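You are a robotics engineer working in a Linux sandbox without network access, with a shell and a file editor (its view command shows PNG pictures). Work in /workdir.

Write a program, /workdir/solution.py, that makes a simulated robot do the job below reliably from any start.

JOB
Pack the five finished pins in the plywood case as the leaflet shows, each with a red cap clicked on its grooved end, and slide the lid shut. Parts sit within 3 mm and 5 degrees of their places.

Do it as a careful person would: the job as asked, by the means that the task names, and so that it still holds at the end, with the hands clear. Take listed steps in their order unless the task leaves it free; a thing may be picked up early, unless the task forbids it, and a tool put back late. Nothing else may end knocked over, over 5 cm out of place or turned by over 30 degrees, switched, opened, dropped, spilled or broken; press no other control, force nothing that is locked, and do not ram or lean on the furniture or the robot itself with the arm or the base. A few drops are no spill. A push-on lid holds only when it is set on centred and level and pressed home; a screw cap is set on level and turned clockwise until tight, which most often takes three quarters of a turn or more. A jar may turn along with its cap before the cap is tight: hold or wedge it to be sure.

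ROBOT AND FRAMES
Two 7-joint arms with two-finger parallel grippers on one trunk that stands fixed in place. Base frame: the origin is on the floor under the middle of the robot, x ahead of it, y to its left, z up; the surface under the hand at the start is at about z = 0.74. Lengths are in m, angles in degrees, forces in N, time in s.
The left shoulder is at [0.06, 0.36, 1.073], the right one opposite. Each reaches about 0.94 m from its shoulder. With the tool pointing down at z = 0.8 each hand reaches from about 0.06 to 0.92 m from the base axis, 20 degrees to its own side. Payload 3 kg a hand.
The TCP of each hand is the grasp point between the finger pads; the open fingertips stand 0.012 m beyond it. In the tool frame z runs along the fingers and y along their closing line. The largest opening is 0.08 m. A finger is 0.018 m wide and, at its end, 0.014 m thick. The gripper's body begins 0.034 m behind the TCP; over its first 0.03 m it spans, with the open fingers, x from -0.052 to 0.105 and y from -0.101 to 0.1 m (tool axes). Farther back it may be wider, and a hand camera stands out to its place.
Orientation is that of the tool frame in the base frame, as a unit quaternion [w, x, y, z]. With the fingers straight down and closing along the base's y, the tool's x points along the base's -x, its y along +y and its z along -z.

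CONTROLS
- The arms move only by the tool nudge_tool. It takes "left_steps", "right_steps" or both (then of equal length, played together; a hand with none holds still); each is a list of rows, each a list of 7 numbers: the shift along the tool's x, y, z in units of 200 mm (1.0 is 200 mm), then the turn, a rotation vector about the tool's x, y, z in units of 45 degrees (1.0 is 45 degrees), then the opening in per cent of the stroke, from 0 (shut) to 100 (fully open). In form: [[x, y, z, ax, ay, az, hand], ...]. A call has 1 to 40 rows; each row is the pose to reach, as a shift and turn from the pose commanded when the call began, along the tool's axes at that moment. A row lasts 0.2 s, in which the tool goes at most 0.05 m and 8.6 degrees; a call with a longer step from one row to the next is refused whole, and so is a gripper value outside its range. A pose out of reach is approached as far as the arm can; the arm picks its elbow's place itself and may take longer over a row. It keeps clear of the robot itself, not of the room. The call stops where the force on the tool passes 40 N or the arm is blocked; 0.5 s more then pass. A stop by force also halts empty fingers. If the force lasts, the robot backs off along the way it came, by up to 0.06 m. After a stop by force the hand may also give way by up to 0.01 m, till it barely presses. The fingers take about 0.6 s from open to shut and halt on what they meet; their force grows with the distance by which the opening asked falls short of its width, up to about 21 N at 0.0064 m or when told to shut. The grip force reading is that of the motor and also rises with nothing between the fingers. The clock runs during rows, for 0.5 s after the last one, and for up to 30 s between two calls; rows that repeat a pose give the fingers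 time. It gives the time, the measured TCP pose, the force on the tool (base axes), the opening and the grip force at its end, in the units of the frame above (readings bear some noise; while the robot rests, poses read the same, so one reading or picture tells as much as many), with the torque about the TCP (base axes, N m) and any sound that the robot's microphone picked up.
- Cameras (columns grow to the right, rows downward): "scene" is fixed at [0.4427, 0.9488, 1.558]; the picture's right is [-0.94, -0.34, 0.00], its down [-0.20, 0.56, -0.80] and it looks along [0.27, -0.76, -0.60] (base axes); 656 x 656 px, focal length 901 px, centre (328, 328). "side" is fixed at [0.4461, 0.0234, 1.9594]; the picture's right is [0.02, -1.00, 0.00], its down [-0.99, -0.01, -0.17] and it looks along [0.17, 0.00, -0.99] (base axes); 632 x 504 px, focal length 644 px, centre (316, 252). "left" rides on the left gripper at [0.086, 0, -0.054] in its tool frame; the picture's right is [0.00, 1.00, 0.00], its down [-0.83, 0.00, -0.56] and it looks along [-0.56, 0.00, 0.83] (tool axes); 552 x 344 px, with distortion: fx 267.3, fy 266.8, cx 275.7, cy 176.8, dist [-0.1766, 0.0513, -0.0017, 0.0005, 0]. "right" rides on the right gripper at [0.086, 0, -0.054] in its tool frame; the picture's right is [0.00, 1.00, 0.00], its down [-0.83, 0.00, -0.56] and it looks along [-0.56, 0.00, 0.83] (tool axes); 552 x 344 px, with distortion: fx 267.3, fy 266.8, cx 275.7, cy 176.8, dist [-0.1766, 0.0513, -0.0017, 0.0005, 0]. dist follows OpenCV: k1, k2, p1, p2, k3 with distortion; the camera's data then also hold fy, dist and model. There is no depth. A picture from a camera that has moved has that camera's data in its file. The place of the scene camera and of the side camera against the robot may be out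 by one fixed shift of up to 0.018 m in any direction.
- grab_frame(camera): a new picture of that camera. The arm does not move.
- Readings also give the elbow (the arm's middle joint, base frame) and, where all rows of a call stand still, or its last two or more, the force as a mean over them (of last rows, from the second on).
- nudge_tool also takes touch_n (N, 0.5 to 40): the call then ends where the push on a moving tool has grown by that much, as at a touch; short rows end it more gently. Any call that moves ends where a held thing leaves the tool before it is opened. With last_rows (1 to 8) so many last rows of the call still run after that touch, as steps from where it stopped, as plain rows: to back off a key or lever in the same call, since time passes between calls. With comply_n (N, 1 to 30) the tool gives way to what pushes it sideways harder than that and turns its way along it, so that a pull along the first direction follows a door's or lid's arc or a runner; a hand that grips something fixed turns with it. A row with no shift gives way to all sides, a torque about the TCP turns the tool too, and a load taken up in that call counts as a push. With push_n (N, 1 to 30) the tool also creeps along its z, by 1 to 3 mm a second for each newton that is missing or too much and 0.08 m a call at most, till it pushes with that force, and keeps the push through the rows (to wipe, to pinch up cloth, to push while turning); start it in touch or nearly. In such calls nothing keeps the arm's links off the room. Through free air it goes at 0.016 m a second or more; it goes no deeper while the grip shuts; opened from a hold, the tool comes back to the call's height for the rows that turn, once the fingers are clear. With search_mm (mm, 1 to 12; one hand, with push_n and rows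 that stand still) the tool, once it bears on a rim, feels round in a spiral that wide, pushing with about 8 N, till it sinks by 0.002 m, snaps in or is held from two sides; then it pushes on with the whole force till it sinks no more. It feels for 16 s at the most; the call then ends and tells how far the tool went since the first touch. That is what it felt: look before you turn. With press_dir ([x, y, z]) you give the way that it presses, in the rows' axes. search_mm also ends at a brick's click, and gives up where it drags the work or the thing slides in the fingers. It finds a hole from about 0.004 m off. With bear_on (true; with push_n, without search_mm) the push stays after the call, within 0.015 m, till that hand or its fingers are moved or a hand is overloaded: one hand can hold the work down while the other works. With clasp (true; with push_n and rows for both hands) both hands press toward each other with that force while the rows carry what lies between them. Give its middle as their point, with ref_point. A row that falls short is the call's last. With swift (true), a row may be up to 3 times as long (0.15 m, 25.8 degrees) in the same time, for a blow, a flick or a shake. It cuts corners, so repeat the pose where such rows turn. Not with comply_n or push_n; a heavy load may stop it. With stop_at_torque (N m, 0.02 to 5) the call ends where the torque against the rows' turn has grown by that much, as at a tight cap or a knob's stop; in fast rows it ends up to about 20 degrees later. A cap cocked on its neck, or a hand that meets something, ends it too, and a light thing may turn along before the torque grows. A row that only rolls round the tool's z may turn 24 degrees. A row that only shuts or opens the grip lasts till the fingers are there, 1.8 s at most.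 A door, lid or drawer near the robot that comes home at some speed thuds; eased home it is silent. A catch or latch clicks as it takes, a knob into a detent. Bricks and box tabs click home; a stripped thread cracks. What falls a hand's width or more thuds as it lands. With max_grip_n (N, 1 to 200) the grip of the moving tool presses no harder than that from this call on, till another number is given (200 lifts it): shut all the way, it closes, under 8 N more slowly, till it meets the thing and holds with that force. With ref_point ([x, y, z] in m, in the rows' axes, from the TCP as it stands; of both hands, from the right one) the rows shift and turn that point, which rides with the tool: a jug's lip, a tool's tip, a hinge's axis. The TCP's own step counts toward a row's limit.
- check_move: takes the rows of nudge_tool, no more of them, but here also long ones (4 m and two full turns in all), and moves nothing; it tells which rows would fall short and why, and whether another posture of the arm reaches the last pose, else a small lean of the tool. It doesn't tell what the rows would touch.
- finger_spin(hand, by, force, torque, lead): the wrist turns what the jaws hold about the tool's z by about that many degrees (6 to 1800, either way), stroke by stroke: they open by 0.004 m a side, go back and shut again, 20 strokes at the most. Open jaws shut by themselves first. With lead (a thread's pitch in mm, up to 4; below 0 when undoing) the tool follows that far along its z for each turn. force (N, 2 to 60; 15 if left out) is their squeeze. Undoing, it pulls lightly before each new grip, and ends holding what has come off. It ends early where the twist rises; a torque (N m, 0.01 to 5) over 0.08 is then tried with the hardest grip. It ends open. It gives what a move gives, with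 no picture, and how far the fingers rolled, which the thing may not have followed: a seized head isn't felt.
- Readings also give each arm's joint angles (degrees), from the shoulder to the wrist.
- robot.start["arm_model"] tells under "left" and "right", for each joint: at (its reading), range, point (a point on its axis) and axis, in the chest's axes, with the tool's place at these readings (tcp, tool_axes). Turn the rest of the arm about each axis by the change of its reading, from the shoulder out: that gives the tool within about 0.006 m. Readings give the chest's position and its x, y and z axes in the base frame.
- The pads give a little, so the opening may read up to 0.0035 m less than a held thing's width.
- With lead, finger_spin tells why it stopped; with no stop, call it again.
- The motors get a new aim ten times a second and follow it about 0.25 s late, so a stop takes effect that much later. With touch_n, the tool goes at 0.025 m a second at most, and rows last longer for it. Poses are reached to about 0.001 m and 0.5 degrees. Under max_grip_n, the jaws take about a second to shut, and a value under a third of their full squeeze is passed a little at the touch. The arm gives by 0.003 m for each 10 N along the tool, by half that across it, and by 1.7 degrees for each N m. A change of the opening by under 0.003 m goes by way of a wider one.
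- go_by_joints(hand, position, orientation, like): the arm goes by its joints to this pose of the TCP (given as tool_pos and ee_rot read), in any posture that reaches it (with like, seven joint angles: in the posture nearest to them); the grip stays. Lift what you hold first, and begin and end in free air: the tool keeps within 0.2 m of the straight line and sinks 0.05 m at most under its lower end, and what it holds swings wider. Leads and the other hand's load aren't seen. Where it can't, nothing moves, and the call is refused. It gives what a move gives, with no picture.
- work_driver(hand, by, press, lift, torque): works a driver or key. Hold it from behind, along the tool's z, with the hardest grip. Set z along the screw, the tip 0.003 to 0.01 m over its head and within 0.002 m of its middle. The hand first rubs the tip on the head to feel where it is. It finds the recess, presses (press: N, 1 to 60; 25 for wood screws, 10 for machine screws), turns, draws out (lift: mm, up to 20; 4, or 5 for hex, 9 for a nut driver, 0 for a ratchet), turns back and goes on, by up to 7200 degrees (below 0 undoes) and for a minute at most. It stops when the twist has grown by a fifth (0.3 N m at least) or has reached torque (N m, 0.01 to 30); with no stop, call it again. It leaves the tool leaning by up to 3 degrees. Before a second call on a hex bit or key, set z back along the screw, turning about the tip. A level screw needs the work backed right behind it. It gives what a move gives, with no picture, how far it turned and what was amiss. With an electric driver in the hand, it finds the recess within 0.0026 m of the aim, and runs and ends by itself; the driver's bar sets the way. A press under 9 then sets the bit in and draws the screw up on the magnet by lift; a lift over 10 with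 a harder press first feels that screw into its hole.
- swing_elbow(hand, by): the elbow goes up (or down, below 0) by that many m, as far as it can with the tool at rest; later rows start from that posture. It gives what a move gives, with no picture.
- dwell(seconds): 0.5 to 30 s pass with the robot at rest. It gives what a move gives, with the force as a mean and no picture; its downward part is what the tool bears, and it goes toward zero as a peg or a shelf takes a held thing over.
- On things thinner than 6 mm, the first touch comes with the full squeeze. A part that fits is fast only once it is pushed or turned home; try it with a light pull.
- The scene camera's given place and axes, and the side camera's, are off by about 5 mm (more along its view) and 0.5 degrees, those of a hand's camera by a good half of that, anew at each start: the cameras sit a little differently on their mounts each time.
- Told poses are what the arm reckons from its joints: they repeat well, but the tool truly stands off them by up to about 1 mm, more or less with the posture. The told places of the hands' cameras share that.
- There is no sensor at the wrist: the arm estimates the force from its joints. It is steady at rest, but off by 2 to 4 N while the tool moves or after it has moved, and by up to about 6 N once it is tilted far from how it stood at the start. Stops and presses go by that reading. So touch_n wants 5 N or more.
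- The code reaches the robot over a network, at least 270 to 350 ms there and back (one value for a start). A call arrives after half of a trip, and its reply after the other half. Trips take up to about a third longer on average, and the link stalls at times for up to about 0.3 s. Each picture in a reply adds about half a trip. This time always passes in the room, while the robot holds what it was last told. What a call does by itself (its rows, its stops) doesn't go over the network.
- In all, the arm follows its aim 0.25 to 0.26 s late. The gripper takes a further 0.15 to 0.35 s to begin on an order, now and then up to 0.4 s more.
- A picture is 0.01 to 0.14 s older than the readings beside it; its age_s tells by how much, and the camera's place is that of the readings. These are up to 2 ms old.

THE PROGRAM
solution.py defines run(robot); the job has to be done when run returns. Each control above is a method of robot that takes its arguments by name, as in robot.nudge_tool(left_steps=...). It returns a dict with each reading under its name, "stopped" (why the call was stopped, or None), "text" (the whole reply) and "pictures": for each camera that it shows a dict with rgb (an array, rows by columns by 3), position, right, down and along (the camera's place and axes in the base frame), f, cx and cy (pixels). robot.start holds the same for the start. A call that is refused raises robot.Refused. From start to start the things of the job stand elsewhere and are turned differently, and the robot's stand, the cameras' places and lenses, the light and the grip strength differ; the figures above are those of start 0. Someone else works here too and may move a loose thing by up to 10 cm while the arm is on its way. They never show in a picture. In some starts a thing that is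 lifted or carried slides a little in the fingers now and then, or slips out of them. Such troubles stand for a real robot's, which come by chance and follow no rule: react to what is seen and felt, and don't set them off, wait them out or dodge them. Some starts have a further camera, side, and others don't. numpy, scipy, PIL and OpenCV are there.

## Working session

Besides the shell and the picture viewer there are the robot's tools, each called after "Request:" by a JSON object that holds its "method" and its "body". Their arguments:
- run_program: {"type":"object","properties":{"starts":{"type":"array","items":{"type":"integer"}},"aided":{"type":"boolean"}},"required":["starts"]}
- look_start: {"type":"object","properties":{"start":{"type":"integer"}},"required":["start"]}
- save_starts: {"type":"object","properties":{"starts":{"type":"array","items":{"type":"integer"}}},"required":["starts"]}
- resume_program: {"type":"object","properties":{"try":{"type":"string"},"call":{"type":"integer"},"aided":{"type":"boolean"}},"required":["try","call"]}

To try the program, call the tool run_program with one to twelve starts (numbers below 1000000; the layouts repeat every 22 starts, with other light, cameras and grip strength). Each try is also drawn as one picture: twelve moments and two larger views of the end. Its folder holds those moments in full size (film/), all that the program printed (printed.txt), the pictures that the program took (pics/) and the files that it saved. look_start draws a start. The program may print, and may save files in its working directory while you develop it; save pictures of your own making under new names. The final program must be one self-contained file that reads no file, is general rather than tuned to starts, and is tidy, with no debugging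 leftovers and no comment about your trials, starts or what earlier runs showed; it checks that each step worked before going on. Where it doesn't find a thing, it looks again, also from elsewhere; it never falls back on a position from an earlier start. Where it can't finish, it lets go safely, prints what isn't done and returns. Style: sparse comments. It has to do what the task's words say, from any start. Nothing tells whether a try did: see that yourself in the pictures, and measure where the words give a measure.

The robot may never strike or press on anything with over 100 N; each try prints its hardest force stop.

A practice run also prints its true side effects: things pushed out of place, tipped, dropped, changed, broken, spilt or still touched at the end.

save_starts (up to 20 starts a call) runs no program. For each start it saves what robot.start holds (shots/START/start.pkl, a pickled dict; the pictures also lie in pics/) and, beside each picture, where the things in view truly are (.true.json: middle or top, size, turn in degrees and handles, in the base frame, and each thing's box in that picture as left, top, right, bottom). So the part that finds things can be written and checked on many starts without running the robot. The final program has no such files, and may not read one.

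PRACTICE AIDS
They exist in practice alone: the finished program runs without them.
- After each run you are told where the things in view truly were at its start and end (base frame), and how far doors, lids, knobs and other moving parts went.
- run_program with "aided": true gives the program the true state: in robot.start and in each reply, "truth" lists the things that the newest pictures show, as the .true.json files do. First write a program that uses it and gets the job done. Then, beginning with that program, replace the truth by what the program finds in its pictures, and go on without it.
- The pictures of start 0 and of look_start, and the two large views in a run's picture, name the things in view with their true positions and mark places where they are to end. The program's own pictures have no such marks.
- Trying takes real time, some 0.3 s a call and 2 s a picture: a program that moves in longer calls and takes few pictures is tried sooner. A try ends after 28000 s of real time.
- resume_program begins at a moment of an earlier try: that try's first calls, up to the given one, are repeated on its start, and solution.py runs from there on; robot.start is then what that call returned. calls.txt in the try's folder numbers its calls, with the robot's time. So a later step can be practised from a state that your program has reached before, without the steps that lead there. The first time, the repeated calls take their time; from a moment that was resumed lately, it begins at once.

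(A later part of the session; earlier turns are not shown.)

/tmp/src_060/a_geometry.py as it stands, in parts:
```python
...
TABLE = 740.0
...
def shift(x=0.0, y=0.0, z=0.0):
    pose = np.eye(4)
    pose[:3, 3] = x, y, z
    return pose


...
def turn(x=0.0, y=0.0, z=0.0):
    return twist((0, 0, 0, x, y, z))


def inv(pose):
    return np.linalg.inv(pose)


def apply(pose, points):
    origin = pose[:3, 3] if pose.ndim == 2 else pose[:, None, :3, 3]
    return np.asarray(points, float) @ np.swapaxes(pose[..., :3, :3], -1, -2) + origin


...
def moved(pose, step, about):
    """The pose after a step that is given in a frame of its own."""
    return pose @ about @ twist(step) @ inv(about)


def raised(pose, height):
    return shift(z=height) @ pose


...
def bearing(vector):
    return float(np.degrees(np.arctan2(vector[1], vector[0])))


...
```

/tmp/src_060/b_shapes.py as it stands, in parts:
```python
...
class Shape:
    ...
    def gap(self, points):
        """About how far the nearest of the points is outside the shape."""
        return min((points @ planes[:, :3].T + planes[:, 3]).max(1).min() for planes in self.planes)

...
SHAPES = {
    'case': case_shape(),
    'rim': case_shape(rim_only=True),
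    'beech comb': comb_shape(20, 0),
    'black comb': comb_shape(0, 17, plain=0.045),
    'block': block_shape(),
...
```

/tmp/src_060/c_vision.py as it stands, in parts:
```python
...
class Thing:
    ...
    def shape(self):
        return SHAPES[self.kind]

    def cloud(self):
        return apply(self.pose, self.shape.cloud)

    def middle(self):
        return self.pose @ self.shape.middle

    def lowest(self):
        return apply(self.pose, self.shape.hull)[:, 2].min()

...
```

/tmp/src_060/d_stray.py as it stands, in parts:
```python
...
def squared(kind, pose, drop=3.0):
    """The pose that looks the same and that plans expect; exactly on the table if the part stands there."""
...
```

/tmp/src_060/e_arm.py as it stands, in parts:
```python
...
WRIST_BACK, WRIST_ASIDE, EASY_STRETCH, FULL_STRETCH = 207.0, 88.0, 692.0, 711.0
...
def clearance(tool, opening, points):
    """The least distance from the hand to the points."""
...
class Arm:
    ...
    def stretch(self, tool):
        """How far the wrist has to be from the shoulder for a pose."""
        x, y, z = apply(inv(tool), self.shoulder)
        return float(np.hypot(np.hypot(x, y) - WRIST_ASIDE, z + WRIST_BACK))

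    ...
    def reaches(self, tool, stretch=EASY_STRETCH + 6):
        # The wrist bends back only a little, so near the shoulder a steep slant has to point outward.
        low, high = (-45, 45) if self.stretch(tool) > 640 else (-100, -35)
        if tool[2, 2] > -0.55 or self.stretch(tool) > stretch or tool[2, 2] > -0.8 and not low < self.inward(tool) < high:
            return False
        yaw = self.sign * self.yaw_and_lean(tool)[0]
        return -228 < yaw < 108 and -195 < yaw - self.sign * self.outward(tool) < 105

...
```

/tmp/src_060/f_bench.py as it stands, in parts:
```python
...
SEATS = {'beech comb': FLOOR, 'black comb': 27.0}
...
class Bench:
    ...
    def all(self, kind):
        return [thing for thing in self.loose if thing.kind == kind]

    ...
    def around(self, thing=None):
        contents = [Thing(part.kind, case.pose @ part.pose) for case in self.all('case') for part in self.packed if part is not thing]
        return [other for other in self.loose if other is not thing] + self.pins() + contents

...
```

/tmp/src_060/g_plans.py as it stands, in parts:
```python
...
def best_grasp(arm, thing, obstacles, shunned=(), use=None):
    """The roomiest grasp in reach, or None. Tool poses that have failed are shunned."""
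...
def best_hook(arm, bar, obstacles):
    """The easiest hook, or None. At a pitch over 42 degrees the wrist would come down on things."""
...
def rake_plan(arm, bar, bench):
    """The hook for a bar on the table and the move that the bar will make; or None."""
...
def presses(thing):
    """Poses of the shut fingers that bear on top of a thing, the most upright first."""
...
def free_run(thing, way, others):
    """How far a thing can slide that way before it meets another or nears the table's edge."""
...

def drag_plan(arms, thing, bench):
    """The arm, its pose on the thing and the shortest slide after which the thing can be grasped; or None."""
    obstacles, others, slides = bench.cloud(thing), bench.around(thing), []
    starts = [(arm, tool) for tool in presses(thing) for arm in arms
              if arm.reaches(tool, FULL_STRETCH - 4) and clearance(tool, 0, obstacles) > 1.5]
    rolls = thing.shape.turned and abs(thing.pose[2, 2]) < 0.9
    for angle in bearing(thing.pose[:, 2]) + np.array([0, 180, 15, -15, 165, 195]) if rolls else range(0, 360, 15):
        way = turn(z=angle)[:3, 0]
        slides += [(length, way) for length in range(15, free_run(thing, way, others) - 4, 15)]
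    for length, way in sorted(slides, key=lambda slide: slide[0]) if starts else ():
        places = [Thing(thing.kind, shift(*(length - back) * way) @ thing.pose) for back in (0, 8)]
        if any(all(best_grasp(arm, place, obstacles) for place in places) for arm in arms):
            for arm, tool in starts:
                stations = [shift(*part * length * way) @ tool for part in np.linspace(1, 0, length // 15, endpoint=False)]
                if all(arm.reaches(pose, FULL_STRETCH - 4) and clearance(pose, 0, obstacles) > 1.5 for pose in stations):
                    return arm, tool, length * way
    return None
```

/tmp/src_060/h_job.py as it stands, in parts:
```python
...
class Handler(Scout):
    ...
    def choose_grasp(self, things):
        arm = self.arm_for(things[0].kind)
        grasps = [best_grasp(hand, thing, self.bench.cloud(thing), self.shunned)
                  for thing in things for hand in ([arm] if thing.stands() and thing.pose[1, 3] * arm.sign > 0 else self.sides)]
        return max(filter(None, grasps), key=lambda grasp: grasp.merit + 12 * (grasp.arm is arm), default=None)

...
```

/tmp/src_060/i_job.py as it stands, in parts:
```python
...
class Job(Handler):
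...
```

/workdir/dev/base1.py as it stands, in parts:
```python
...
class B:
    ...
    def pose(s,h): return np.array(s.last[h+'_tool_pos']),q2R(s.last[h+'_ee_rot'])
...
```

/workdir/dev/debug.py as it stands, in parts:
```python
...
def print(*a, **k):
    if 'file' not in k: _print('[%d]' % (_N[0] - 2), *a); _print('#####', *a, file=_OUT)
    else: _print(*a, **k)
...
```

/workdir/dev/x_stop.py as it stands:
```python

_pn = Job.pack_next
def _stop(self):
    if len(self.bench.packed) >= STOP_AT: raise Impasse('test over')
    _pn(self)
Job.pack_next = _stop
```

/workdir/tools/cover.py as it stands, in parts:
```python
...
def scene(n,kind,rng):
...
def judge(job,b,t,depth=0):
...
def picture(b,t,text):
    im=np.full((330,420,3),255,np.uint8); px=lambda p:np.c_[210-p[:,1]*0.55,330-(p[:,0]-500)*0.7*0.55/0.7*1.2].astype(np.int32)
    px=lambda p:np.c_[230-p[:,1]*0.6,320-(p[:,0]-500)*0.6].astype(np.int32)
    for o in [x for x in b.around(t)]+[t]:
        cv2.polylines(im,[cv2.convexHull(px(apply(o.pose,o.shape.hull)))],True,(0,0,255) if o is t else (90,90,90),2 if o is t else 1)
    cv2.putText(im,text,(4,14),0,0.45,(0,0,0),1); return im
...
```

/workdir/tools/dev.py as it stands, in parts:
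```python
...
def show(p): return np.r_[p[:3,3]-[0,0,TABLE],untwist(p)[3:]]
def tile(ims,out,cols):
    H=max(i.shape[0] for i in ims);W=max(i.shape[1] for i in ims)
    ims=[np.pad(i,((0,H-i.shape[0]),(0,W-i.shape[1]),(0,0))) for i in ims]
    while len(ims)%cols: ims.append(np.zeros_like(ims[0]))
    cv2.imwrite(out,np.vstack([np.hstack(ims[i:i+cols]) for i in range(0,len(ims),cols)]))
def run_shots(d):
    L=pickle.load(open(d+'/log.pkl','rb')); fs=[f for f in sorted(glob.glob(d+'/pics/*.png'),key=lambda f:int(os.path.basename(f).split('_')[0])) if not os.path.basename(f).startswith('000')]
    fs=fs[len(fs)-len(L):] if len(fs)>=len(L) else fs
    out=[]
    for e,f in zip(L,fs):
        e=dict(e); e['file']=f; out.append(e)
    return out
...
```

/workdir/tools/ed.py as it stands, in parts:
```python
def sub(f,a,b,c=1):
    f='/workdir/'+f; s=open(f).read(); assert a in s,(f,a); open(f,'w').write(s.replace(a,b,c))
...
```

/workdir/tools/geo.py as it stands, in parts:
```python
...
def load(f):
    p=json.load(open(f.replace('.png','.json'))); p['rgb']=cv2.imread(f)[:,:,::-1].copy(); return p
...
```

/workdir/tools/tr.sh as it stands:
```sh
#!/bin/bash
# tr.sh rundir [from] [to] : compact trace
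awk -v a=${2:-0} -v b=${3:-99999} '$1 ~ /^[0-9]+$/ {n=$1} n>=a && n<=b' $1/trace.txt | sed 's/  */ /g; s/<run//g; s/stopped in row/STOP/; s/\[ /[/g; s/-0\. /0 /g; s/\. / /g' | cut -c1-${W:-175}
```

```bash
cd /workdir; grep -n "def squared" -A14 src/*.py | cut -d- -f3- | cut -c1-150; grep -n "^class Thing" -A28 src/*.py | cut -d- -f3- | cut -c1-150; cat tools/cover.py | cut -c1-220
```

```text
src/d_stray.py:141:def squared(kind, pose, drop=3.0):
    """The pose that looks the same and that plans expect; exactly on the table if the part stands there."""
    if SHAPES[kind].turned:
        pose = pose @ turn(z=bearing(pose[2]) if abs(pose[2, 2]) < 0.9 else -heading(pose))
    elif kind != 'lid' and pose[1, 1] < 0:
        pose = pose @ turn(z=180)
    level = pose[2, 2] > (0.9 if kind == 'cap' else 0.99) and abs(pose[2, 3] - TABLE) < drop
    return on_table(*pose[:2, 3], heading(pose)) if level else pose


def find_stray(shots, table, kind, place, known):
    """A part that lies anyhow near a place, from several pictures; None if it is not there."""
    clues, shape = [Clues(shot, table, kind, place, known) for shot in shots], SHAPES[kind]
    rated, guesses, found = [], [], []
    for poses in likely_poses(clues, kind, place):
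src/c_vision.py:4:class Thing:
    kind: str
    pose: np.ndarray
    score: float = 0.0

    @property
    def shape(self):
        return SHAPES[self.kind]

    def cloud(self):
        return apply(self.pose, self.shape.cloud)

    def middle(self):
        return self.pose @ self.shape.middle

    def lowest(self):
        return apply(self.pose, self.shape.hull)[:, 2].min()

    def stands(self):
        return self.pose[2, 2] > 0.995 and abs(self.pose[2, 3] - TABLE) < 0.1


class Shot:
    """A hand camera's picture, with the place it was taken from."""

    def __init__(self, picture, tool, opening, mount):
        self.lens, self.tool = picture, tool
        self.fingers = [tool @ turn(z=side) @ shift(y=opening / 2) for side in (0, 180)]
        self.told = self.told_pose(picture)
from dev import *
import types
class R:
    start=pickle.load(open('/workdir/shots/0/start.pkl','rb'))
def scene(n,kind,rng):
    job=Job(R()); b=job.bench; b.loose=true_things(n); case=b.one('case')
    goal,blockers=work_place(b,job.tools); case.pose=goal
    b.loose=[t for t in b.loose if t not in blockers or t.kind!='cap']
    k={'beech comb':rng.integers(0,2),'cap':rng.integers(2,7),'capped pin':rng.integers(2,7),'black comb':rng.integers(7,9),'lid':9}[kind]
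    b.packed=SEATING[:k]; b.drawn=int(np.clip(k-2+(kind=='capped pin'),0,5))
    for name,left in (('beech comb',max(0,2-k)),('black comb',min(2,9-k)),('cap',5-b.drawn)):
        L=sorted(b.all(name),key=lambda t:-t.pose[0,3]); src=L[min(len(L)-1,max(0,left-1))] if L else None
        if name==kind: origin=src.pose[:2,3]; left-=1
        for t in L[left:]: b.loose.remove(t)
    if kind=='capped pin': origin=b.hole(b.drawn-1)[:2,3]
    if kind=='lid': origin=b.one('lid').pose[:2,3]; b.loose.remove(b.one('lid'))
    end=b.hole(b.drawn)[:2,3] if kind=='cap' else (case.pose@SEATING[k].pose@SEATING[k].shape.middle)[:2,3]
    return job,origin,end
def H(b,xy):
    z=np.full(len(xy),TABLE)
    for t in b.around():
        for s in t.shape.planes:
            P=s@inv(t.pose); c=P[:,2]; v=-(xy@P[:,:2].T+P[:,3])
            up=(v[:,c>1e-6]/c[c>1e-6]).min(1); lo=(v[:,c<-1e-6]/c[c<-1e-6]).max(1); ok=(v[:,np.abs(c)<=1e-6]>=0).all(1)&(up>=lo)
            z=np.where(ok,np.maximum(z,up),z)
    return z
def drop(b,kind,origin,end,rng):
    shape=SHAPES[kind]
    while True:
        t=min(1,rng.uniform(0,1.3)); near=t==1 and kind!='cap'
        xy=origin+t*(end-origin)+rng.normal(0,{'cap':60}.get(kind,12 if near else 35),2)
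        base=heading(b.one('case').pose)+(0 if kind=='capped pin' else 90)
        yaw=base+rng.normal(0,12) if near else rng.uniform(0,360) if kind!='beech comb' else base+rng.normal(0,30)
        side=rng.choice([0,90,-90,180],p=[.3,.3,.3,.1]); L=9 if kind=='cap' else 76 if kind=='capped pin' else 84
        w,h=(17,17) if kind=='cap' else (12,12) if kind=='capped pin' else shape.size[[2,0] if side%180 else [0,2]]
        d=turn(z=yaw)[:2,0]; n=turn(z=yaw)[:2,1]; s=np.linspace(-L,L,57)
        z=np.max([H(b,xy+s[:,None]*d+u*n) for u in(-w/2,0,w/2)],0)
        if kind=='capped pin': z[-7:]+=2.5
        if z.max()>TABLE+70 or not over_the_table(np.r_[xy,0],-20) or (xy+s[:,None]*d)[:,0].max()>945: continue
        slopes=np.linspace(-1,1,401); c=(z[None]-slopes[:,None]*s).max(1); k=np.argmin(c+1e-6*np.abs(slopes)); a=np.degrees(np.arctan(slopes[k]))
        if abs(a)>(3 if kind=='cap' else 40): continue
        F=shift(*xy,c[k]+h/2/np.cos(np.radians(a)))@turn(z=yaw)@turn(y=-a)
        if kind=='cap': P=F@turn(y=[0,90,90,180][[0,90,-90,180].index(side)])
        elif kind=='capped pin': P=F@turn(y=90)
        else: P=F@turn(z=-90)@turn(y=side)
        return Thing(kind,squared(kind,P@inv(shape.middle)))
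def where(b,t):
    on=[o.kind for o in b.loose if o is not t and o.kind in('case','block','lid') and covers(o.pose,o.shape.size,t.cloud(),0)]
    return '+'.join(on) or 'table'
def one(a):
    kind,seed=a; rng=np.random.default_rng(seed); job,o,e=scene(seed%22,kind,rng); b=job.bench
    t=drop(b,kind,o,e,rng); b.loose.append(t); t0=time.time(); w=where(b,t)
    b.leaflet=pickle.load(open('/tmp/leaf_%d.pkl'%(seed%22),'rb'))
    res=judge(job,b,t)
    if res=='FAIL' and kind in('cap','capped pin'):
        b.drawn=4 if kind=='cap' else 5; b.loose=[x for x in b.loose if x.kind!='cap' or x is t]
        res=judge(job,b,t); res=res if res.isupper() else 'later+'+res
    return kind,seed,w,res,time.time()-t0,b,t
def judge(job,b,t,depth=0):
    g=job.choose_grasp([t])
    if g and not (g.hold.cost>AWKWARD and rake_plan(job.left if t.middle()[1,3]>0 else job.right,t,b)):
        res='handy' if g.hold.load.handy else 'pass' if g.hold.load.pass_on else 'regrasp'
        if res=='regrasp':
            if g.hold.load.width==18: res='ends'
            b.loose.remove(t); g.arm.load=g.hold.load; g.arm.tool=t.pose@g.hold.tool
            try:
                tool=free_spot(b,g.arm,b.one('case').pose); p=Thing(t.kind,squared(t.kind,tool@g.arm.load.grip,12))
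                if t.kind!='cap':
                    b.loose.append(p); g2=job.choose_grasp([p])
                    if not(g2 and (g2.hold.load.handy or g2.hold.load.pass_on)): res='LOOP'
                elif not p.stands(): res+='2'
            except Setback: res='NOSPOT'
    else:
        arm=job.left if t.middle()[1,3]>0 else job.right
        if rake_plan(arm,t,b): return 'rake'
        goal=place_apart(job.right,t,b) if depth<3 else None
        if goal is not None:
            b.one('case').pose=goal; res=judge(job,b,t,depth+1); return res if res.isupper() else 'room+'+res
        res='drag' if drag_plan(list(job.sides),t,b) else 'FAIL'
    return res
def picture(b,t,text):
    im=np.full((330,420,3),255,np.uint8); px=lambda p:np.c_[210-p[:,1]*0.55,330-(p[:,0]-500)*0.7*0.55/0.7*1.2].astype(np.int32)
    px=lambda p:np.c_[230-p[:,1]*0.6,320-(p[:,0]-500)*0.6].astype(np.int32)
    for o in [x for x in b.around(t)]+[t]:
        cv2.polylines(im,[cv2.convexHull(px(apply(o.pose,o.shape.hull)))],True,(0,0,255) if o is t else (90,90,90),2 if o is t else 1)
    cv2.putText(im,text,(4,14),0,0.45,(0,0,0),1); return im
if __name__=='__main__':
    from multiprocessing import Pool
    N=int(sys.argv[1]); kinds=[k for k in ('beech comb','cap','capped pin','black comb') if len(sys.argv)<3 or k.split()[0] in sys.argv[2:]]
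    with Pool(2) as p: Rs=p.map(one,[(k,s) for k in kinds for s in range(N)],1)
    for k in kinds:
        print(k,dict(Counter(r[3] for r in Rs if r[0]==k)),'bad:',dict(Counter(r[2] for r in Rs if r[0]==k and r[3].isupper())),'max %.0fs'%max(r[4] for r in Rs if r[0]==k))
    bad=[picture(r[5],r[6],'%s %d %s z%.0f t%.0f s%.0f'%(r[0][:6],r[1],r[3],r[6].middle()[2,3]-TABLE,np.degrees(np.arcsin(r[6].pose[2,2 if 'cap' in r[0] else 1])),np.degrees(np.arccos(r[6].pose[2,2])))) for r in Rs if r[
    if bad: tile(bad[:20],'/workdir/view/a.png',5)
```

```bash
cd /workdir; sed -n 1,58p src/b_shapes.py | grep -n "def gap" -A8; grep -n "^def covers" -A6 src/*.py | cut -c1-170; cat > tools/lean.py <<'EOF'
# combs that lean, rolled, on another thing: is there a way on?
from cover import *
def make(seed):
    rng=np.random.default_rng(seed); kind=('beech comb','black comb')[seed%2]
    while True:
        job,o,e=scene(seed//2%22,kind,rng); b=job.bench; b.leaflet=pickle.load(open('/tmp/leaf_%d.pkl'%(seed//2%22),'rb'))
        if b.all(kind) or rng.random()<0.2: break
    S=SHAPES[kind]; obst=b.cloud()
    while True:
        xy=o+rng.normal(0,25,2); yaw=rng.normal(0,15); roll=rng.choice([-1,1])*rng.uniform(25,65)+rng.choice([0,0,0,180])
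        t=Thing(kind,shift(*xy,TABLE)@turn(z=yaw)@turn(y=roll)@inv(S.middle)); t.pose=raised(t.pose,TABLE-t.lowest())
        if S.gap(apply(inv(t.pose),obst))<1: continue
        way=turn(z=yaw+rng.choice([0,180]))[:3,0]
        for k in range(130):
            if S.gap(apply(inv(t.pose),obst))<0.8:
                if t.middle()[0,3]<900: t.pose=squared(kind,t.pose); b.loose.append(t); return job,b,t
                break
            t.pose=shift(*way*0.7)@t.pose
def one(seed):
    job,b,t=make(seed); t0=time.time(); res=judge(job,b,t)
    if res.endswith('drag'): res+=' %.0f'%np.linalg.norm(drag_plan(list(job.sides),t,b)[2])
    return t.kind,seed,res,time.time()-t0,b,t
if __name__=='__main__':
    from multiprocessing import Pool
    with Pool(2) as p: Rs=p.map(one,range(int(sys.argv[1])),1)
    for k in SEATS: print(k,dict(Counter(r[2] for r in Rs if r[0]==k)),'max %.0fs'%max(r[3] for r in Rs))
    bad=[picture(r[4],r[5],'%s %d %s s%.0f'%(r[0][:6],r[1],r[2],np.degrees(np.arctan2(r[5].pose[0,2],r[5].pose[2,2])))) for r in Rs if r[2].isupper()]
    if bad: tile(bad[:20],'/workdir/view/a.png',5)
EOF
time timeout 200 ./py tools/lean.py 24
```

```text
37:    def gap(self, points):
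38-        """About how far the nearest of the points is outside the shape."""
39-        return min((points @ planes[:, :3].T + planes[:, 3]).max(1).min() for planes in self.planes)
40-
41-    def outline(self, eye):
42-        """Points on the edges that the eye sees, their directions and the edge each is on."""
43-        edges = self.edges + [rim for profile in self.turned for rim in self.rims(profile, eye)]
44-        points, directions = (np.concatenate(part) for part in zip(*edges))
45-        edge = np.concatenate([np.full(len(e[0]), k) for k, e in enumerate(edges)])
src/d_search.py:58:def covers(pose, size, points, margin):
src/d_search.py-59-    """Whether any of the points lies over a footprint grown by the margin."""
src/d_search.py-60-    return bool((np.abs(apply(inv(pose), points)[..., :2]) < np.array(size[:2]) / 2 + margin).all(-1).any())
src/d_search.py-61-
src/d_search.py-62-
src/d_search.py-63-Search = namedtuple('Search', 'tint size yaws least')
src/d_search.py-64-SEARCHES = {
real	3m20.007s
user	0m0.272s
sys	0m0.066s
```

```bash
cd /workdir; pkill -f lean.py; ./py - <<'EOF'
from ed import *
sub('src/g_plans.py','''def drag_plan(arms, thing, bench):''','''def unrolled(thing):
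    """A comb that leans sideways on something, as it will lie once it is free; None for all else."""
    roll = (bearing(thing.pose[2, [2, 0]]) + 45) % 90 - 45
    return moved(thing.pose, (0, 0, 0, 0, roll, 0), thing.shape.middle) if thing.kind in SEATS and abs(roll) > 10 else None


def drag_plan(arms, thing, bench):''')
sub('src/g_plans.py','''    for length, way in sorted(slides, key=lambda slide: slide[0]) if starts else ():
        places = [Thing(thing.kind, shift(*(length - back) * way) @ thing.pose) for back in (0, 8)]
        if any(''','''    freed = unrolled(thing)
    for length, way in sorted(slides, key=lambda slide: slide[0]) if starts else ():
        places = [Thing(thing.kind, shift(*(length - back) * way) @ (thing.pose if freed is None else freed)) for back in (0, 8)]
        if freed is not None and thing.shape.gap(apply(inv(places[1].pose), obstacles)) < 12:
            continue
        if any(''')
EOF
cat > /tmp/t_293.py <<'EOF'
from dev import *
class R:
    start=pickle.load(open('/workdir/shots/0/start.pkl','rb'))
E={e['n']:e for e in run_shots('/workdir/runs/060_start293')}
job=Job(R()); b=job.bench
for n in (53,75+3):
    k=min(E,key=lambda m:abs(m-n)); s=E[k]['state']; b.loose=[Thing(*t) for t in s['loose']]; b.leaflet=s['leaflet']
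    for t in b.all('beech comb'):
        t0=time.time(); u=unrolled(t)
        print(k,show(t.pose),u is not None and show(u),'grasp',job.choose_grasp([t]) is not None,'hook',best_hook(job.right,t,b.cloud()),'rake',rake_plan(job.right,t,b) is not None)
        p=drag_plan(list(job.sides),t,b); print('   drag',p and (p[0].side,show(p[1]),p[2]),'%.1fs'%(time.time()-t0))
EOF
cp /tmp/t_293.py tools/_t.py; timeout 100 ./py tools/_t.py; rm tools/_t.py
```

```text
53 [ 888.55 -261.69   -0.     -0.     -0.     -1.55] False grasp False hook (0, 0, 30) rake False
   drag None 5.9s
53 [ 845.63 -274.75    4.54   -4.68   39.08   12.61] [ 851.79 -273.32    2.28   -0.17   -0.02   13.18] grasp False hook (16, 0, 30) rake False
   drag ('right', array([ 853.72, -257.71,   37.7 , -178.46,    0.  ,  -23.49]), array([-14.49,  -3.88,   0.  ])) 5.1s
78 [ 888.1  -262.11    0.      0.      0.     -1.5 ] False grasp False hook (0, 0, 30) rake True
   drag ('right', array([ 892.43, -310.09,   33.92, -178.46,    0.  ,  -23.49]), array([-31.82,  31.82,   0.  ])) 4.5s
```

```bash
cd /workdir; sed -i 's/apply(inv(places\[1\].pose), obstacles)) < 12:/apply(inv(places[1].pose), obstacles)) < 18:/' src/g_plans.py; ./py tools/snap.py 060_start293 51; echo "STOP_AT = 2" >> dev/x_resume.py; tools/build.sh dev/x_resume.py dev/x_stop.py; sed -n 50,52p runs/060_start293/calls.txt
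```

```text
2172 solution.py
50 126.8 s nudge_tool
51 127.2 s grab_frame
52 129.6 s nudge_tool
```

```bash
cd /workdir; sed -n 1,4p runs/060_start293/calls.txt; sed -n 46,51p runs/060_start293/calls.txt; head -5 runs/060_start293/trace.txt | cut -c1-120
```

```text
1 3.4 s nudge_tool
2 6.5 s nudge_tool
3 6.8 s grab_frame
4 10.9 s nudge_tool
46 108.6 s nudge_tool
47 109.0 s grab_frame
48 112.7 s nudge_tool
49 113.1 s grab_frame
50 126.8 s nudge_tool
51 127.2 s grab_frame
 -1   0.0 l run<run [486.4 254.1 344.5] yaw 0.0 [ 0. -0.] w 80.0 F [0. 0. 0.] q 6 -20 7 137 3 62 12  
  0   0.0 l run<run [485.9 253.9 344.5] yaw 0.0 [ 0. -0.] w 80.0 F [0. 0. 0.] q 6 -20 7 137 3 62 12  
  1   0.0 r run<run [ 605.8 -108.4  286.7] yaw 0.0 [ 0. -0.] w 80.0 F [0. 0. 0.] q 20 11 5 110 -1 58 26  
  2   0.0 r run<run [ 606.  -108.4  286.7] yaw 0.0 [ 0. -0.] w 80.0 F [0. 0. 0.] q 20 11 5 110 -1 58 26  
  3   3.4 r travel<park<go [ 499.9 -480.   309.4] yaw 0.0 [ 0. -0.] w 80.0 F [0.7 0.  1.4] q 0 -15 -15 138 -4 57 -12  
```

Request:
{"method": "resume_program", "body": {"try": "060_start293", "call": 49}}

```text
start 293: the program ran to its end; ended at 342 s after 91 calls; force stops 0; side effects: none; picture: runs/061_start293/film.png
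truly, at the start (base frame, m): plywood case middle [0.754, 0.006, 0.769], turned -82.0 degrees; beech comb middle [0.888, -0.263, 0.75], turned -92.0 degrees; black comb middle [0.842, 0.266, 0.748], turned -88.0 degrees; beech comb middle [0.837, -0.271, 0.75], turned -82.0 degrees; black comb middle [0.904, 0.202, 0.748], turned -81.0 degrees; finished steel pin middle [0.763, 0.381, 0.823], turned -92.0 degrees; finished steel pin middle [0.762, 0.336, 0.823], turned -92.0 degrees; finished steel pin middle [0.76, 0.291, 0.823], turned -92.0 degrees; finished steel pin middle [0.758, 0.246, 0.823], turned -92.0 degrees; finished steel pin middle [0.756, 0.201, 0.823], turned -92.0 degrees; sliding plywood lid middle [0.688, -0.335, 0.752], turned -91.0 degrees; red end cap middle [0.56, 0.284, 0.749], turned -65.0 degrees; red end cap middle [0.55, 0.202, 0.749], turned -94.0 degrees; red end cap middle [0.646, 0.254, 0.749], turned -103.0 degrees; red end cap middle [0.682, 0.158, 0.749], turned -89.0 degrees; red end cap middle [0.616, 0.144, 0.749], turned -66.0 degrees
truly, at the end (base frame, m): plywood case middle [0.701, -0.006, 0.769], turned -84.0 degrees; beech comb middle [0.663, -0.01, 0.756], turned -84.0 degrees; black comb middle [0.842, 0.266, 0.748], turned -88.0 degrees; beech comb middle [0.739, -0.003, 0.756], turned -84.0 degrees; black comb middle [0.904, 0.202, 0.748], turned -81.0 degrees; finished steel pin middle [0.763, 0.381, 0.823], turned -92.0 degrees; finished steel pin middle [0.762, 0.336, 0.823], turned -92.0 degrees; finished steel pin middle [0.76, 0.291, 0.823], turned -92.0 degrees; finished steel pin middle [0.758, 0.246, 0.823], turned -92.0 degrees; finished steel pin middle [0.756, 0.201, 0.823], turned -92.0 degrees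; sliding plywood lid middle [0.688, -0.335, 0.752], turned -91.0 degrees; red end cap middle [0.56, 0.284, 0.749], turned -65.0 degrees; red end cap middle [0.55, 0.202, 0.749], turned -94.0 degrees; red end cap middle [0.646, 0.254, 0.749], turned -103.0 degrees; red end cap middle [0.682, 0.158, 0.749], turned -89.0 degrees; red end cap middle [0.616, 0.144, 0.749], turned -66.0 degrees
[140] Not done, as test over. Still to go in: 5 x capped pin, 2 x black comb, 1 x lid.
```

```bash
cd /workdir; W=150 tools/tr.sh runs/061_start293 60 140 | grep -v " LOOK" | grep -v "look_round" | cut -c1-125 | head -70
```

```text
 STRAY beech comb [825.8 -258.3 770 ] found 5s
 fit hunt<account<fetch beech comb [840.6 -275.2 5.8 -9 91.2 8.8] d [0 0 0 0 0 0.] 0.91 
 STRAY beech comb [850.4 -273.3 770 ] found 5s
 fit hunt<account<fetch beech comb [840.8 -275.4 6.3 -9 85.7 8.8] d [0 0 0 0 0 0.] 0.89 
 SNAP 71 tackle beech comb
 72 176.8 r travel<go<rake [806.4 -299.2 87.4] yaw 163.7 [-10 -34.6] w 79.6 F [-1.4 -1.1 1.4] q 7 47 -7 95 -58 8 -104 
 fit confirm<rake<tackle beech comb [840.2 -275.8 6.3 -9.1 85.7 9 ] d [0 -0.3 -0.7 -0.2 0 0 ] 0.92 
 75 180.2 r rake<tackle<fetch [853.9 -300 44.8] yaw 163.6 [-10.1 -34.6] w 79.6 F [-0.9 -0.3 1.4] q 3 59 -2 80 -53 12 -111 
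 76 182.1 r rake<tackle<fetch [854.6 -299.2 24.3] yaw 163.4 [-10 -34.7] w 79.6 F [-0.1 -1.4 3.6] q 4 62 -3 77 -54 11 -110 
 77 184.8 r rake<tackle<fetch [819.7 -306.2 22.1] yaw 163.6 [-10.2 -34.6] w 79.6 F [-0.5 -0.9 0.3] q 8 57 -10 86 -58 5 -101 
 78 187.4 r rake<tackle<fetch [774.8 -306.4 91.9] yaw 164.1 [-10.1 -34.2] w 79.6 F [0 -1.1 0.9] q 10 42 -11 102 -63 5 -99 
 fit confirm<rake<tackle beech comb [811.5 -283.6 6.2 -14.5 85.2 14.7] d [0.1 -0.6 0 3 0 -0.2] 0.95 
 SNAP 79 tackle beech comb
 80 191.7 r travel<go<grasp [832.6 -327.4 65.5] yaw 108.6 [0.8 -4 ] w 39.6 F [-0.1 -0.7 1.1] q -7 60 14 68 -15 50 -100 
 fit confirm<grasp<take beech comb [812.7 -284 6.2 -14.5 85.2 14.7] d [0.1 -0.8 1 0 0 0 ] 0.92 
 82 194.1 r grasp<take<tackle [835.4 -327.4 42.8] yaw 108.7 [0.9 -4 ] w 39.6 F [0.4 -0.2 1.7] q -7 63 14 65 -15 50 -100 
 83 196.2 r grasp<take<tackle [837.5 -326.2 15.3] yaw 108.6 [0.7 -3.6] w 39.6 F [-0.1 0.3 1.9] q -6 67 14 61 -15 50 -100 
 84 197.7 r set_jaws<close_on<grasp [837.6 -326.5 15.6] yaw 108.6 [0.7 -3.6] w 19.4 F [-0.5 0.4 2.6] q -6 67 14 61 -15 50 -10
 85 199.3 r lift<take<tackle [837.6 -325.8 55.4] yaw 108.6 [0.7 -3.6] w 19.4 F [0 -0.5 0.7] q -6 62 14 64 -15 52 -100 
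 86 204.2 r travel<go<hand_over [626.4 1.2 201.2] yaw 180.1 [44.9 0 ] w 19.3 F [0 1.1 1.7] q -28 45 61 114 10 24 -171 
 87 207.9 l travel<hand_over<fetch [531.5 54.7 244.3] yaw -0.1 [-44.9 0.3] w 36.5 F [0.8 0.7 1 ] q 0 6 26 132 65 42 -25 
 fit hand_over<fetch<pack_comb beech comb [577.9 0 186.6 -35.8 35.3 85.8] d [1.5 0.6 -1.1 -0.5 0.3 0.8] 0.74 
 89 210.1 l hand_over<fetch<pack_comb [531.8 34.7 223.8] yaw 0.9 [-45.4 -0.8] w 36.5 F [0.9 0.9 0.5] q 2 10 27 130 68 38 -27 
 90 212.1 l hand_over<fetch<pack_comb [530.9 15.2 204.3] yaw 1.0 [-44.9 -0.6] w 36.5 F [0.8 0.6 1.1] q 4 14 28 129 69 34 -27 
 91 213.6 l set_jaws<close_on<hand_over [531 15.3 204.3] yaw 1.1 [-45.2 -0.2] w 11.3 F [0.9 -0.2 1.4] q 4 14 28 129 69 34 -27
 92 215.1 r set_jaws<let_go<hand_over [626.3 1 201.2] yaw 180.1 [44.9 0 ] w 43.3 F [0.5 -0.3 3.6] q -28 45 61 114 10 24 -171 
 93 217.2 r let_go<hand_over<fetch [626.4 -41.5 244 ] yaw 180.1 [44.9 0 ] w 43.3 F [0.7 0 2.8] q -38 39 67 117 14 29 -173 
 94 218.9 r rise<park<hand_over [626.4 -41.1 289.5] yaw 180.1 [44.9 0 ] w 43.3 F [-0.8 -0.4 2.7] q -41 36 71 116 14 34 -171 
 95 221.8 r swing<park<hand_over [563 -260.9 299.4] yaw 94.6 [12.3 3.2] w 43.3 F [0.5 -0.1 1.6] q -15 -3 22 127 16 59 -96 
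 96 224.9 r swing<park<hand_over [499.9 -480.5 309.9] yaw 0.0 [0 -0.2] w 43.3 F [0.3 -1 2.5] q -7 -14 -8 138 -2 56 -14 
 97 229.4 l travel<go<put_down [560.4 -12.4 41.6] yaw -89.7 [0 -0.2] w 11.3 F [1.6 0.2 0.7] q 26 39 11 109 -13 33 -45 
 98 231.7 l put_down<fetch<pack_comb [560.8 -11.7 24.3] yaw -90.2 [0.1 -0.1] w 11.3 F [0.9 -0.3 1.4] q 26 41 10 108 -14 32 -4
 99 233.2 l set_jaws<let_go<put_down [560.8 -11.7 24.3] yaw -90.2 [0.1 -0.1] w 21.4 F [0.2 0.1 1.4] q 26 41 10 108 -14 32 -45
100 235.1 l let_go<put_down<fetch [560.6 -11.4 64.6] yaw -90.2 [0.1 -0.1] w 21.4 F [2.3 1 0.1] q 25 36 12 110 -12 35 -46 
101 240.6 l travel<park<go [498.9 480 309.2] yaw -0.1 [-0.2 -0.1] w 21.4 F [0.9 0.5 0.6] q -8 -14 -7 138 -2 56 -14 
102 245.0 r travel<go<grasp [551.4 -76.2 71 ] yaw 89.9 [0.1 -7.9] w 32.3 F [0.2 -0.5 2.1] q 21 27 8 127 -21 20 -42 
 fit confirm<grasp<take beech comb [559.7 -55.9 0 0 0 -0.2] d [-0.3 4.1 0 0 0 -0.2] 0.91 
104 248.4 r travel<go<grasp [551.9 -72.2 71.2] yaw 90.3 [-0.1 -8.3] w 32.3 F [-1.3 -1.9 2.2] q 21 28 8 126 -22 20 -42 
 fit confirm<grasp<take beech comb [559.7 -55.9 0 0 0 -0.2] d [0.1 -0.1 0 0 0 0 ] 0.91 
106 251.1 r grasp<take<tackle [554.9 -72.5 48.8] yaw 89.8 [-0.3 -8.2] w 32.3 F [-0.2 -1.4 2 ] q 22 31 6 125 -24 18 -40 
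107 253.2 r grasp<take<tackle [559.2 -71 22 ] yaw 89.8 [0.2 -8 ] w 32.3 F [-0.2 -0.2 2.2] q 23 35 6 123 -24 16 -40 
108 254.8 r set_jaws<close_on<grasp [559.1 -71.2 21.8] yaw 89.8 [0.1 -7.9] w 11.3 F [0 -0.2 2.5] q 23 35 6 123 -24 16 -40 
109 256.6 r lift<take<tackle [559 -71.7 62.1] yaw 89.8 [0.1 -7.9] w 11.3 F [-0.5 -0.8 0.4] q 21 30 8 125 -22 20 -42 
110 259.6 r travel<go<hover [738.9 -12.7 104.4] yaw 95.6 [0 -0.] w 11.2 F [0.9 -0.8 2.1] q 18 56 14 67 -14 59 -62 
 fit check_load<hover<pack_comb beech comb [737.2 2.7 84.4 -0.1 -0.3 5.6] d [1.1 0.4 -1 0.4 0.1 0 ] 0.72 
 fit confirm<hover<pack_comb case [698.9 0.2 0 0 0 5.9] d [-0.5 0.2 0 0 0 0.1] 0.98 
112 264.0 r lower_comb<pack_comb [739.4 -10.6 93.8] yaw 95.2 [7.7 1.2] w 11.2 F [-0.1 -1.7 1.6] q 13 56 18 70 -10 53 -66 
113 271.1 r lower_comb<pack_comb [740.3 -14 27 ] yaw 95.2 [0.2 0.2] w 11.2 F [-1.9 -0.9 7.8] q 19 64 13 64 -14 54 -62 
114 273.2 r set_jaws<let_go<pack_comb [740.3 -14 27 ] yaw 95.3 [0.2 0.3] w 19.2 F [0.4 -0.4 2.7] q 19 64 13 64 -14 54 -62 
115 275.3 r let_go<pack_comb [739.6 -13.7 84.2] yaw 95.3 [0.2 0.2] w 19.2 F [-1 0.6 1.1] q 18 58 14 66 -14 57 -62 
116 279.2 r pack_comb [717.5 1.2 135.1] yaw 5.8 [0 0.2] w 19.2 F [-0.2 -0.6 1.1] q 29 49 0 73 0 58 23 
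 fit confirm<check_packed<pack_comb case [700.4 -2 0 0 0 5.3] d [1.2 -2.4 0 0 0 -0.6] 0.95 
 fit offset<sits<review beech comb [738.4 1.1 6.5 0.1 -0.1 5.3] d [0.1 -0.4 0.5 0.1 -0.1 0 ] 0.78 
 SNAP 117 beech comb 1
118 286.0 r travel<go<rake [845.6 -238.9 132.6] yaw 164.7 [-1.7 -27.5] w 80.0 F [-0.4 -0.1 0 ] q -6 50 18 84 -41 25 -128 
119 287.9 r travel<go<rake [855.5 -262 92.3] yaw 178.6 [-0.4 -30.1] w 80.0 F [-0.7 0.7 1.8] q -8 56 17 81 -46 19 -140 
 fit confirm<rake<tackle beech comb [891.1 -262.6 0 0 0 -0.8] d [1.7 -1 0 0 0 0.1] 0.90 
122 291.4 r rake<tackle<fetch [905.8 -263.3 50.1] yaw 179.5 [-0.4 -29.8] w 80.0 F [-0.3 -0.1 0.7] q -6 72 20 58 -42 26 -150 
123 293.3 r rake<tackle<fetch [905.1 -262.2 28.4] yaw 179.5 [-0.4 -29.9] w 80.0 F [-0.8 0.4 2 ] q -5 75 20 55 -42 25 -150 
124 297.1 r rake<tackle<fetch [837.6 -263 29 ] yaw 178.8 [-0.5 -30.4] w 80.0 F [0 0 2.8] q -5 60 11 82 -50 12 -134 
125 299.8 r rake<tackle<fetch [792.7 -263.5 98.5] yaw 178.9 [-0.5 -30.4] w 80.0 F [-0.8 0.1 1.8] q -6 45 12 98 -52 11 -130 
 fit confirm<rake<tackle beech comb [824.9 -261.5 0 0 0 -1.1] d [-1.2 1.1 0 0 0 -0.3] 0.91 
127 305.3 r travel<go<grasp [825.3 -277.4 71.7] yaw 88.9 [0 0.3] w 31.6 F [-0.2 -0.4 1.7] q -2 61 12 62 -13 58 -77 
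 fit confirm<grasp<take beech comb [825.2 -260.9 0 0 0 -1.2] d [0.3 0.6 0 0 0 0 ] 0.87 
129 307.9 r grasp<take<tackle [825.9 -277 49.8] yaw 88.9 [0.2 -0.2] w 31.6 F [-1.1 -0.5 1.8] q -1 63 12 62 -13 56 -77 
130 309.9 r grasp<take<tackle [824.7 -276.4 21.4] yaw 88.9 [-0.3 -0.2] w 31.6 F [0.3 -0.9 2.7] q -1 66 12 60 -13 54 -77 
131 311.4 r set_jaws<close_on<grasp [824.6 -276.4 21.5] yaw 88.9 [-0.3 -0.2] w 11.2 F [0.3 -0.7 2.9] q -1 66 12 60 -13 54 -77
132 313.1 r lift<take<tackle [824.3 -276.7 61.5] yaw 88.9 [-0.3 -0.2] w 11.2 F [-0.5 -0.8 0.7] q -1 62 12 63 -13 56 -77 
133 316.6 r travel<go<hover [664.6 -21.7 106.4] yaw 95.3 [0.2 0.2] w 11.2 F [0.4 -0.8 1.8] q 14 43 18 92 -16 48 -57 
 fit check_load<hover<pack_comb beech comb [662.6 -6.7 83 -1.4 0.4 5.2] d [0.5 0.4 1.4 -0.2 1.6 0 ] 0.76 
```

```bash
cd /workdir; rm -rf /tmp/src_061; cp -r src /tmp/src_061; cat > tools/lean.py <<'EOF'
# combs that lean, rolled, on another thing: is there a way on?
from cover import *
def make(seed):
    rng=np.random.default_rng(seed); kind=('beech comb','black comb')[seed%2]; S=SHAPES[kind]
    while True:
        job,o,e=scene(seed//2%22,kind,rng); b=job.bench; b.leaflet=pickle.load(open('/tmp/leaf_%d.pkl'%(seed//2%22),'rb'))
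        obst=b.cloud(); obst=obst[(np.linalg.norm(obst[:,:2]-o,axis=1)<220)&(obst[:,2]<TABLE+26)]
        if not len(obst): continue
        tree=cKDTree(obst); pts=S.cloud[::3]
        for _ in range(20):
            xy=o+rng.normal(0,25,2); yaw=rng.normal(0,15); roll=rng.choice([-1,1])*rng.uniform(25,65)+rng.choice([0,0,0,180])
            t=Thing(kind,shift(*xy,TABLE)@turn(z=yaw)@turn(y=roll)@inv(S.middle)); t.pose=raised(t.pose,TABLE-t.lowest())
            gap=lambda:tree.query(apply(t.pose,pts))[0].min()
            if gap()<5: continue
            way=turn(z=yaw+rng.choice([0,180]))[:3,0]; gone=0
            while gone<90:
                g=gap()
                if g<2:
                    if t.middle()[0,3]<900: t.pose=squared(kind,t.pose); b.loose.append(t); return job,b,t
                    break
                t.pose=shift(*way*(g-1.5))@t.pose; gone+=g-1.5
def one(seed):
    job,b,t=make(seed); t0=time.time(); res=judge(job,b,t)
    print(seed,t.kind,res,'%.0fs'%(time.time()-t0),flush=True)
    return t.kind,seed,res,time.time()-t0,b,t
if __name__=='__main__':
    from multiprocessing import Pool
    with Pool(2) as p: Rs=p.map(one,range(int(sys.argv[1])),1)
    for k in SEATS: print(k,dict(Counter(r[2] for r in Rs if r[0]==k)),'max %.0fs'%max(r[3] for r in Rs))
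    bad=[picture(r[4],r[5],'%s %d %s s%.0f'%(r[0][:6],r[1],r[2],np.degrees(np.arctan2(r[5].pose[0,2],r[5].pose[2,2])))) for r in Rs if r[2].isupper()]
    if bad: tile(bad[:20],'/workdir/view/a.png',5)
EOF
time timeout 150 ./py tools/lean.py 24 | tail -30
```

```text
1 black comb room+drag 4s
0 beech comb room+drag 6s
2 beech comb room+drag 5s
3 black comb drag 4s
4 beech comb drag 5s
5 black comb room+drag 5s
7 black comb rake 0s
8 beech comb rake 0s
9 black comb rake 0s
6 beech comb room+drag 5s
10 beech comb drag 5s
12 beech comb rake 0s
11 black comb drag 4s
14 beech comb rake 0s
15 black comb rake 0s
13 black comb FAIL 4s
17 black comb drag 4s
16 beech comb room+drag 6s
18 beech comb room+drag 5s
19 black comb room+drag 7s
21 black comb rake 0s
22 beech comb regrasp 0s
20 beech comb room+drag 5s
23 black comb rake 0s
beech comb {'room+drag': 6, 'drag': 2, 'rake': 3, 'regrasp': 1} max 7s
black comb {'room+drag': 3, 'drag': 3, 'rake': 5, 'FAIL': 1} max 7s
real	0m44.901s
user	1m22.745s
sys	0m4.333s
```

View /workdir/view/a.png

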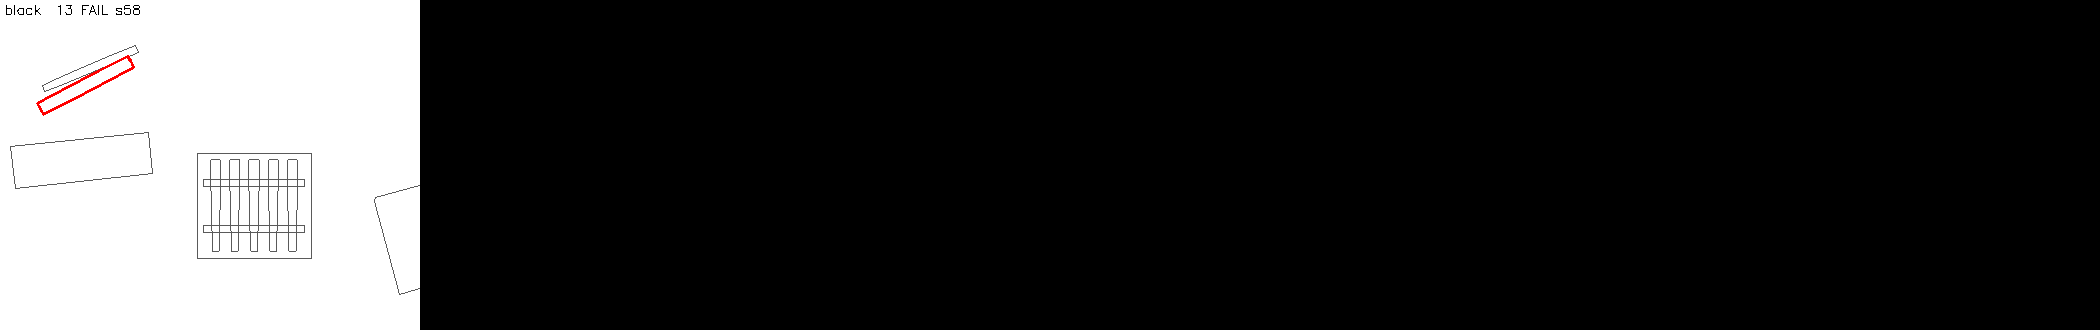

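```bash
cd /workdir; time timeout 280 ./py tools/cover.py 40 | cut -c1-330
```

```text
beech comb {'rake': 2, 'pass': 25, 'handy': 8, 'regrasp': 2, 'room+rake': 1, 'room+drag': 1, 'room+pass': 1} bad: {} max 6s
cap {'regrasp': 14, 'handy': 6, 'ends2': 4, 'FAIL': 2, 'regrasp2': 11, 'room+regrasp': 1, 'later+drag': 1, 'later+regrasp': 1} bad: {'block': 2} max 1s
capped pin {'regrasp': 7, 'handy': 29, 'rake': 2, 'room+handy': 1, 'later+regrasp': 1} bad: {} max 4s
black comb {'drag': 1, 'regrasp': 5, 'handy': 7, 'pass': 24, 'rake': 2, 'room+rake': 1} bad: {} max 4s
real	0m56.866s
user	1m51.192s
sys	0m0.771s
```

```bash
cd /workdir; cat > tools/_t.py <<'EOF'
from lean import *
job,b,t=make(13); obst=b.cloud(t)
print(show(t.pose),t.lowest()-TABLE,t.cloud()[:,2].max()-TABLE,[show(x.pose) for x in b.all(t.kind)])
P=[(round(clearance(tool,0,obst),1),round(job.left.stretch(tool))) for tool in presses(t) if job.left.reaches(tool,FULL_STRETCH-4)]
print(len(P),sorted(P)[::-1][:12])
print([free_run(t,turn(z=a)[:3,0],b.around(t)) for a in range(0,360,15)])
print(best_hook(job.left,t,b.cloud()))
o=[x for x in b.all(t.kind) if x is not t][0]
print('other',job.choose_grasp([o]),rake_plan(job.left,o,b),drag_plan(list(job.sides),o,b))
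EOF
timeout 100 ./py tools/_t.py; rm tools/_t.py
```

```text
[884.54 236.98   5.27 -14.68  60.19  24.71] 0.0 18.670946592623068 [array([919., 233.,   0.,   0.,   0.,  23.]), array([884.54, 236.98,   5.27, -14.68,  60.19,  24.71])]
34 [(10.9, 668), (10.7, 660), (10.3, 680), (9.8, 687), (9.5, 678), (9.2, 682), (9.2, 656), (8.6, 700), (8.5, 707), (8.3, 701), (8.2, 697), (8.0, 702)]
[np.int64(0), np.int64(0), np.int64(0), np.int64(0), np.int64(0), np.int64(0), np.int64(0), np.int64(5), np.int64(240), np.int64(80), np.int64(55), np.int64(50), np.int64(45), np.int64(45), np.int64(50), np.int64(60), np.int64(80), np.int64(130), np.int64(240), np.int64(0), np.int64(0), np.int64(0), np.int64(0), np.int64(0)]
None
other None None (<dev.Arm object at 0x7f1219aa2e90>, array([[  0.87,  -0.  ,   0.5 , 914.54],
       [ -0.  ,  -1.  ,   0.  , 247.73],
       [  0.5 ,  -0.  ,  -0.87, 771.89],
       [  0.  ,   0.  ,   0.  ,   1.  ]]), array([-42.71, 159.38,   0.  ]))
```

```bash
cd /workdir; cat > tools/_t.py <<'EOF'
from lean import *
job,b,t=make(13); obst=b.cloud(t); u=unrolled(t); print(show(u), u[:3,:3].round(2))
for a,L in ((120,150),(120,195),(180,30),(255,105),(270,150),(135,60)):
    w=turn(z=a)[:3,0]; P=[Thing(t.kind,shift(*(L-k)*w)@u) for k in (0,8)]
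    print(a,L,round(t.shape.gap(apply(inv(P[1].pose),obst)),1),[best_grasp(job.left,p,obst) is not None for p in P])
print(drag_plan(list(job.sides),t,b))
EOF
timeout 100 ./py tools/_t.py; rm tools/_t.py
```

```text
[883.62 236.5    9.34 -21.49  88.12  21.49] [[ 0.   -0.46  0.89]
 [ 0.    0.89  0.46]
 [-1.    0.    0.  ]]
120 150 16.7 [True, True]
120 195 16.7 [True, True]
180 30 17.2 [False, True]
255 105 16.7 [False, False]
270 150 17.2 [False, False]
135 60 16.7 [True, True]
None
```

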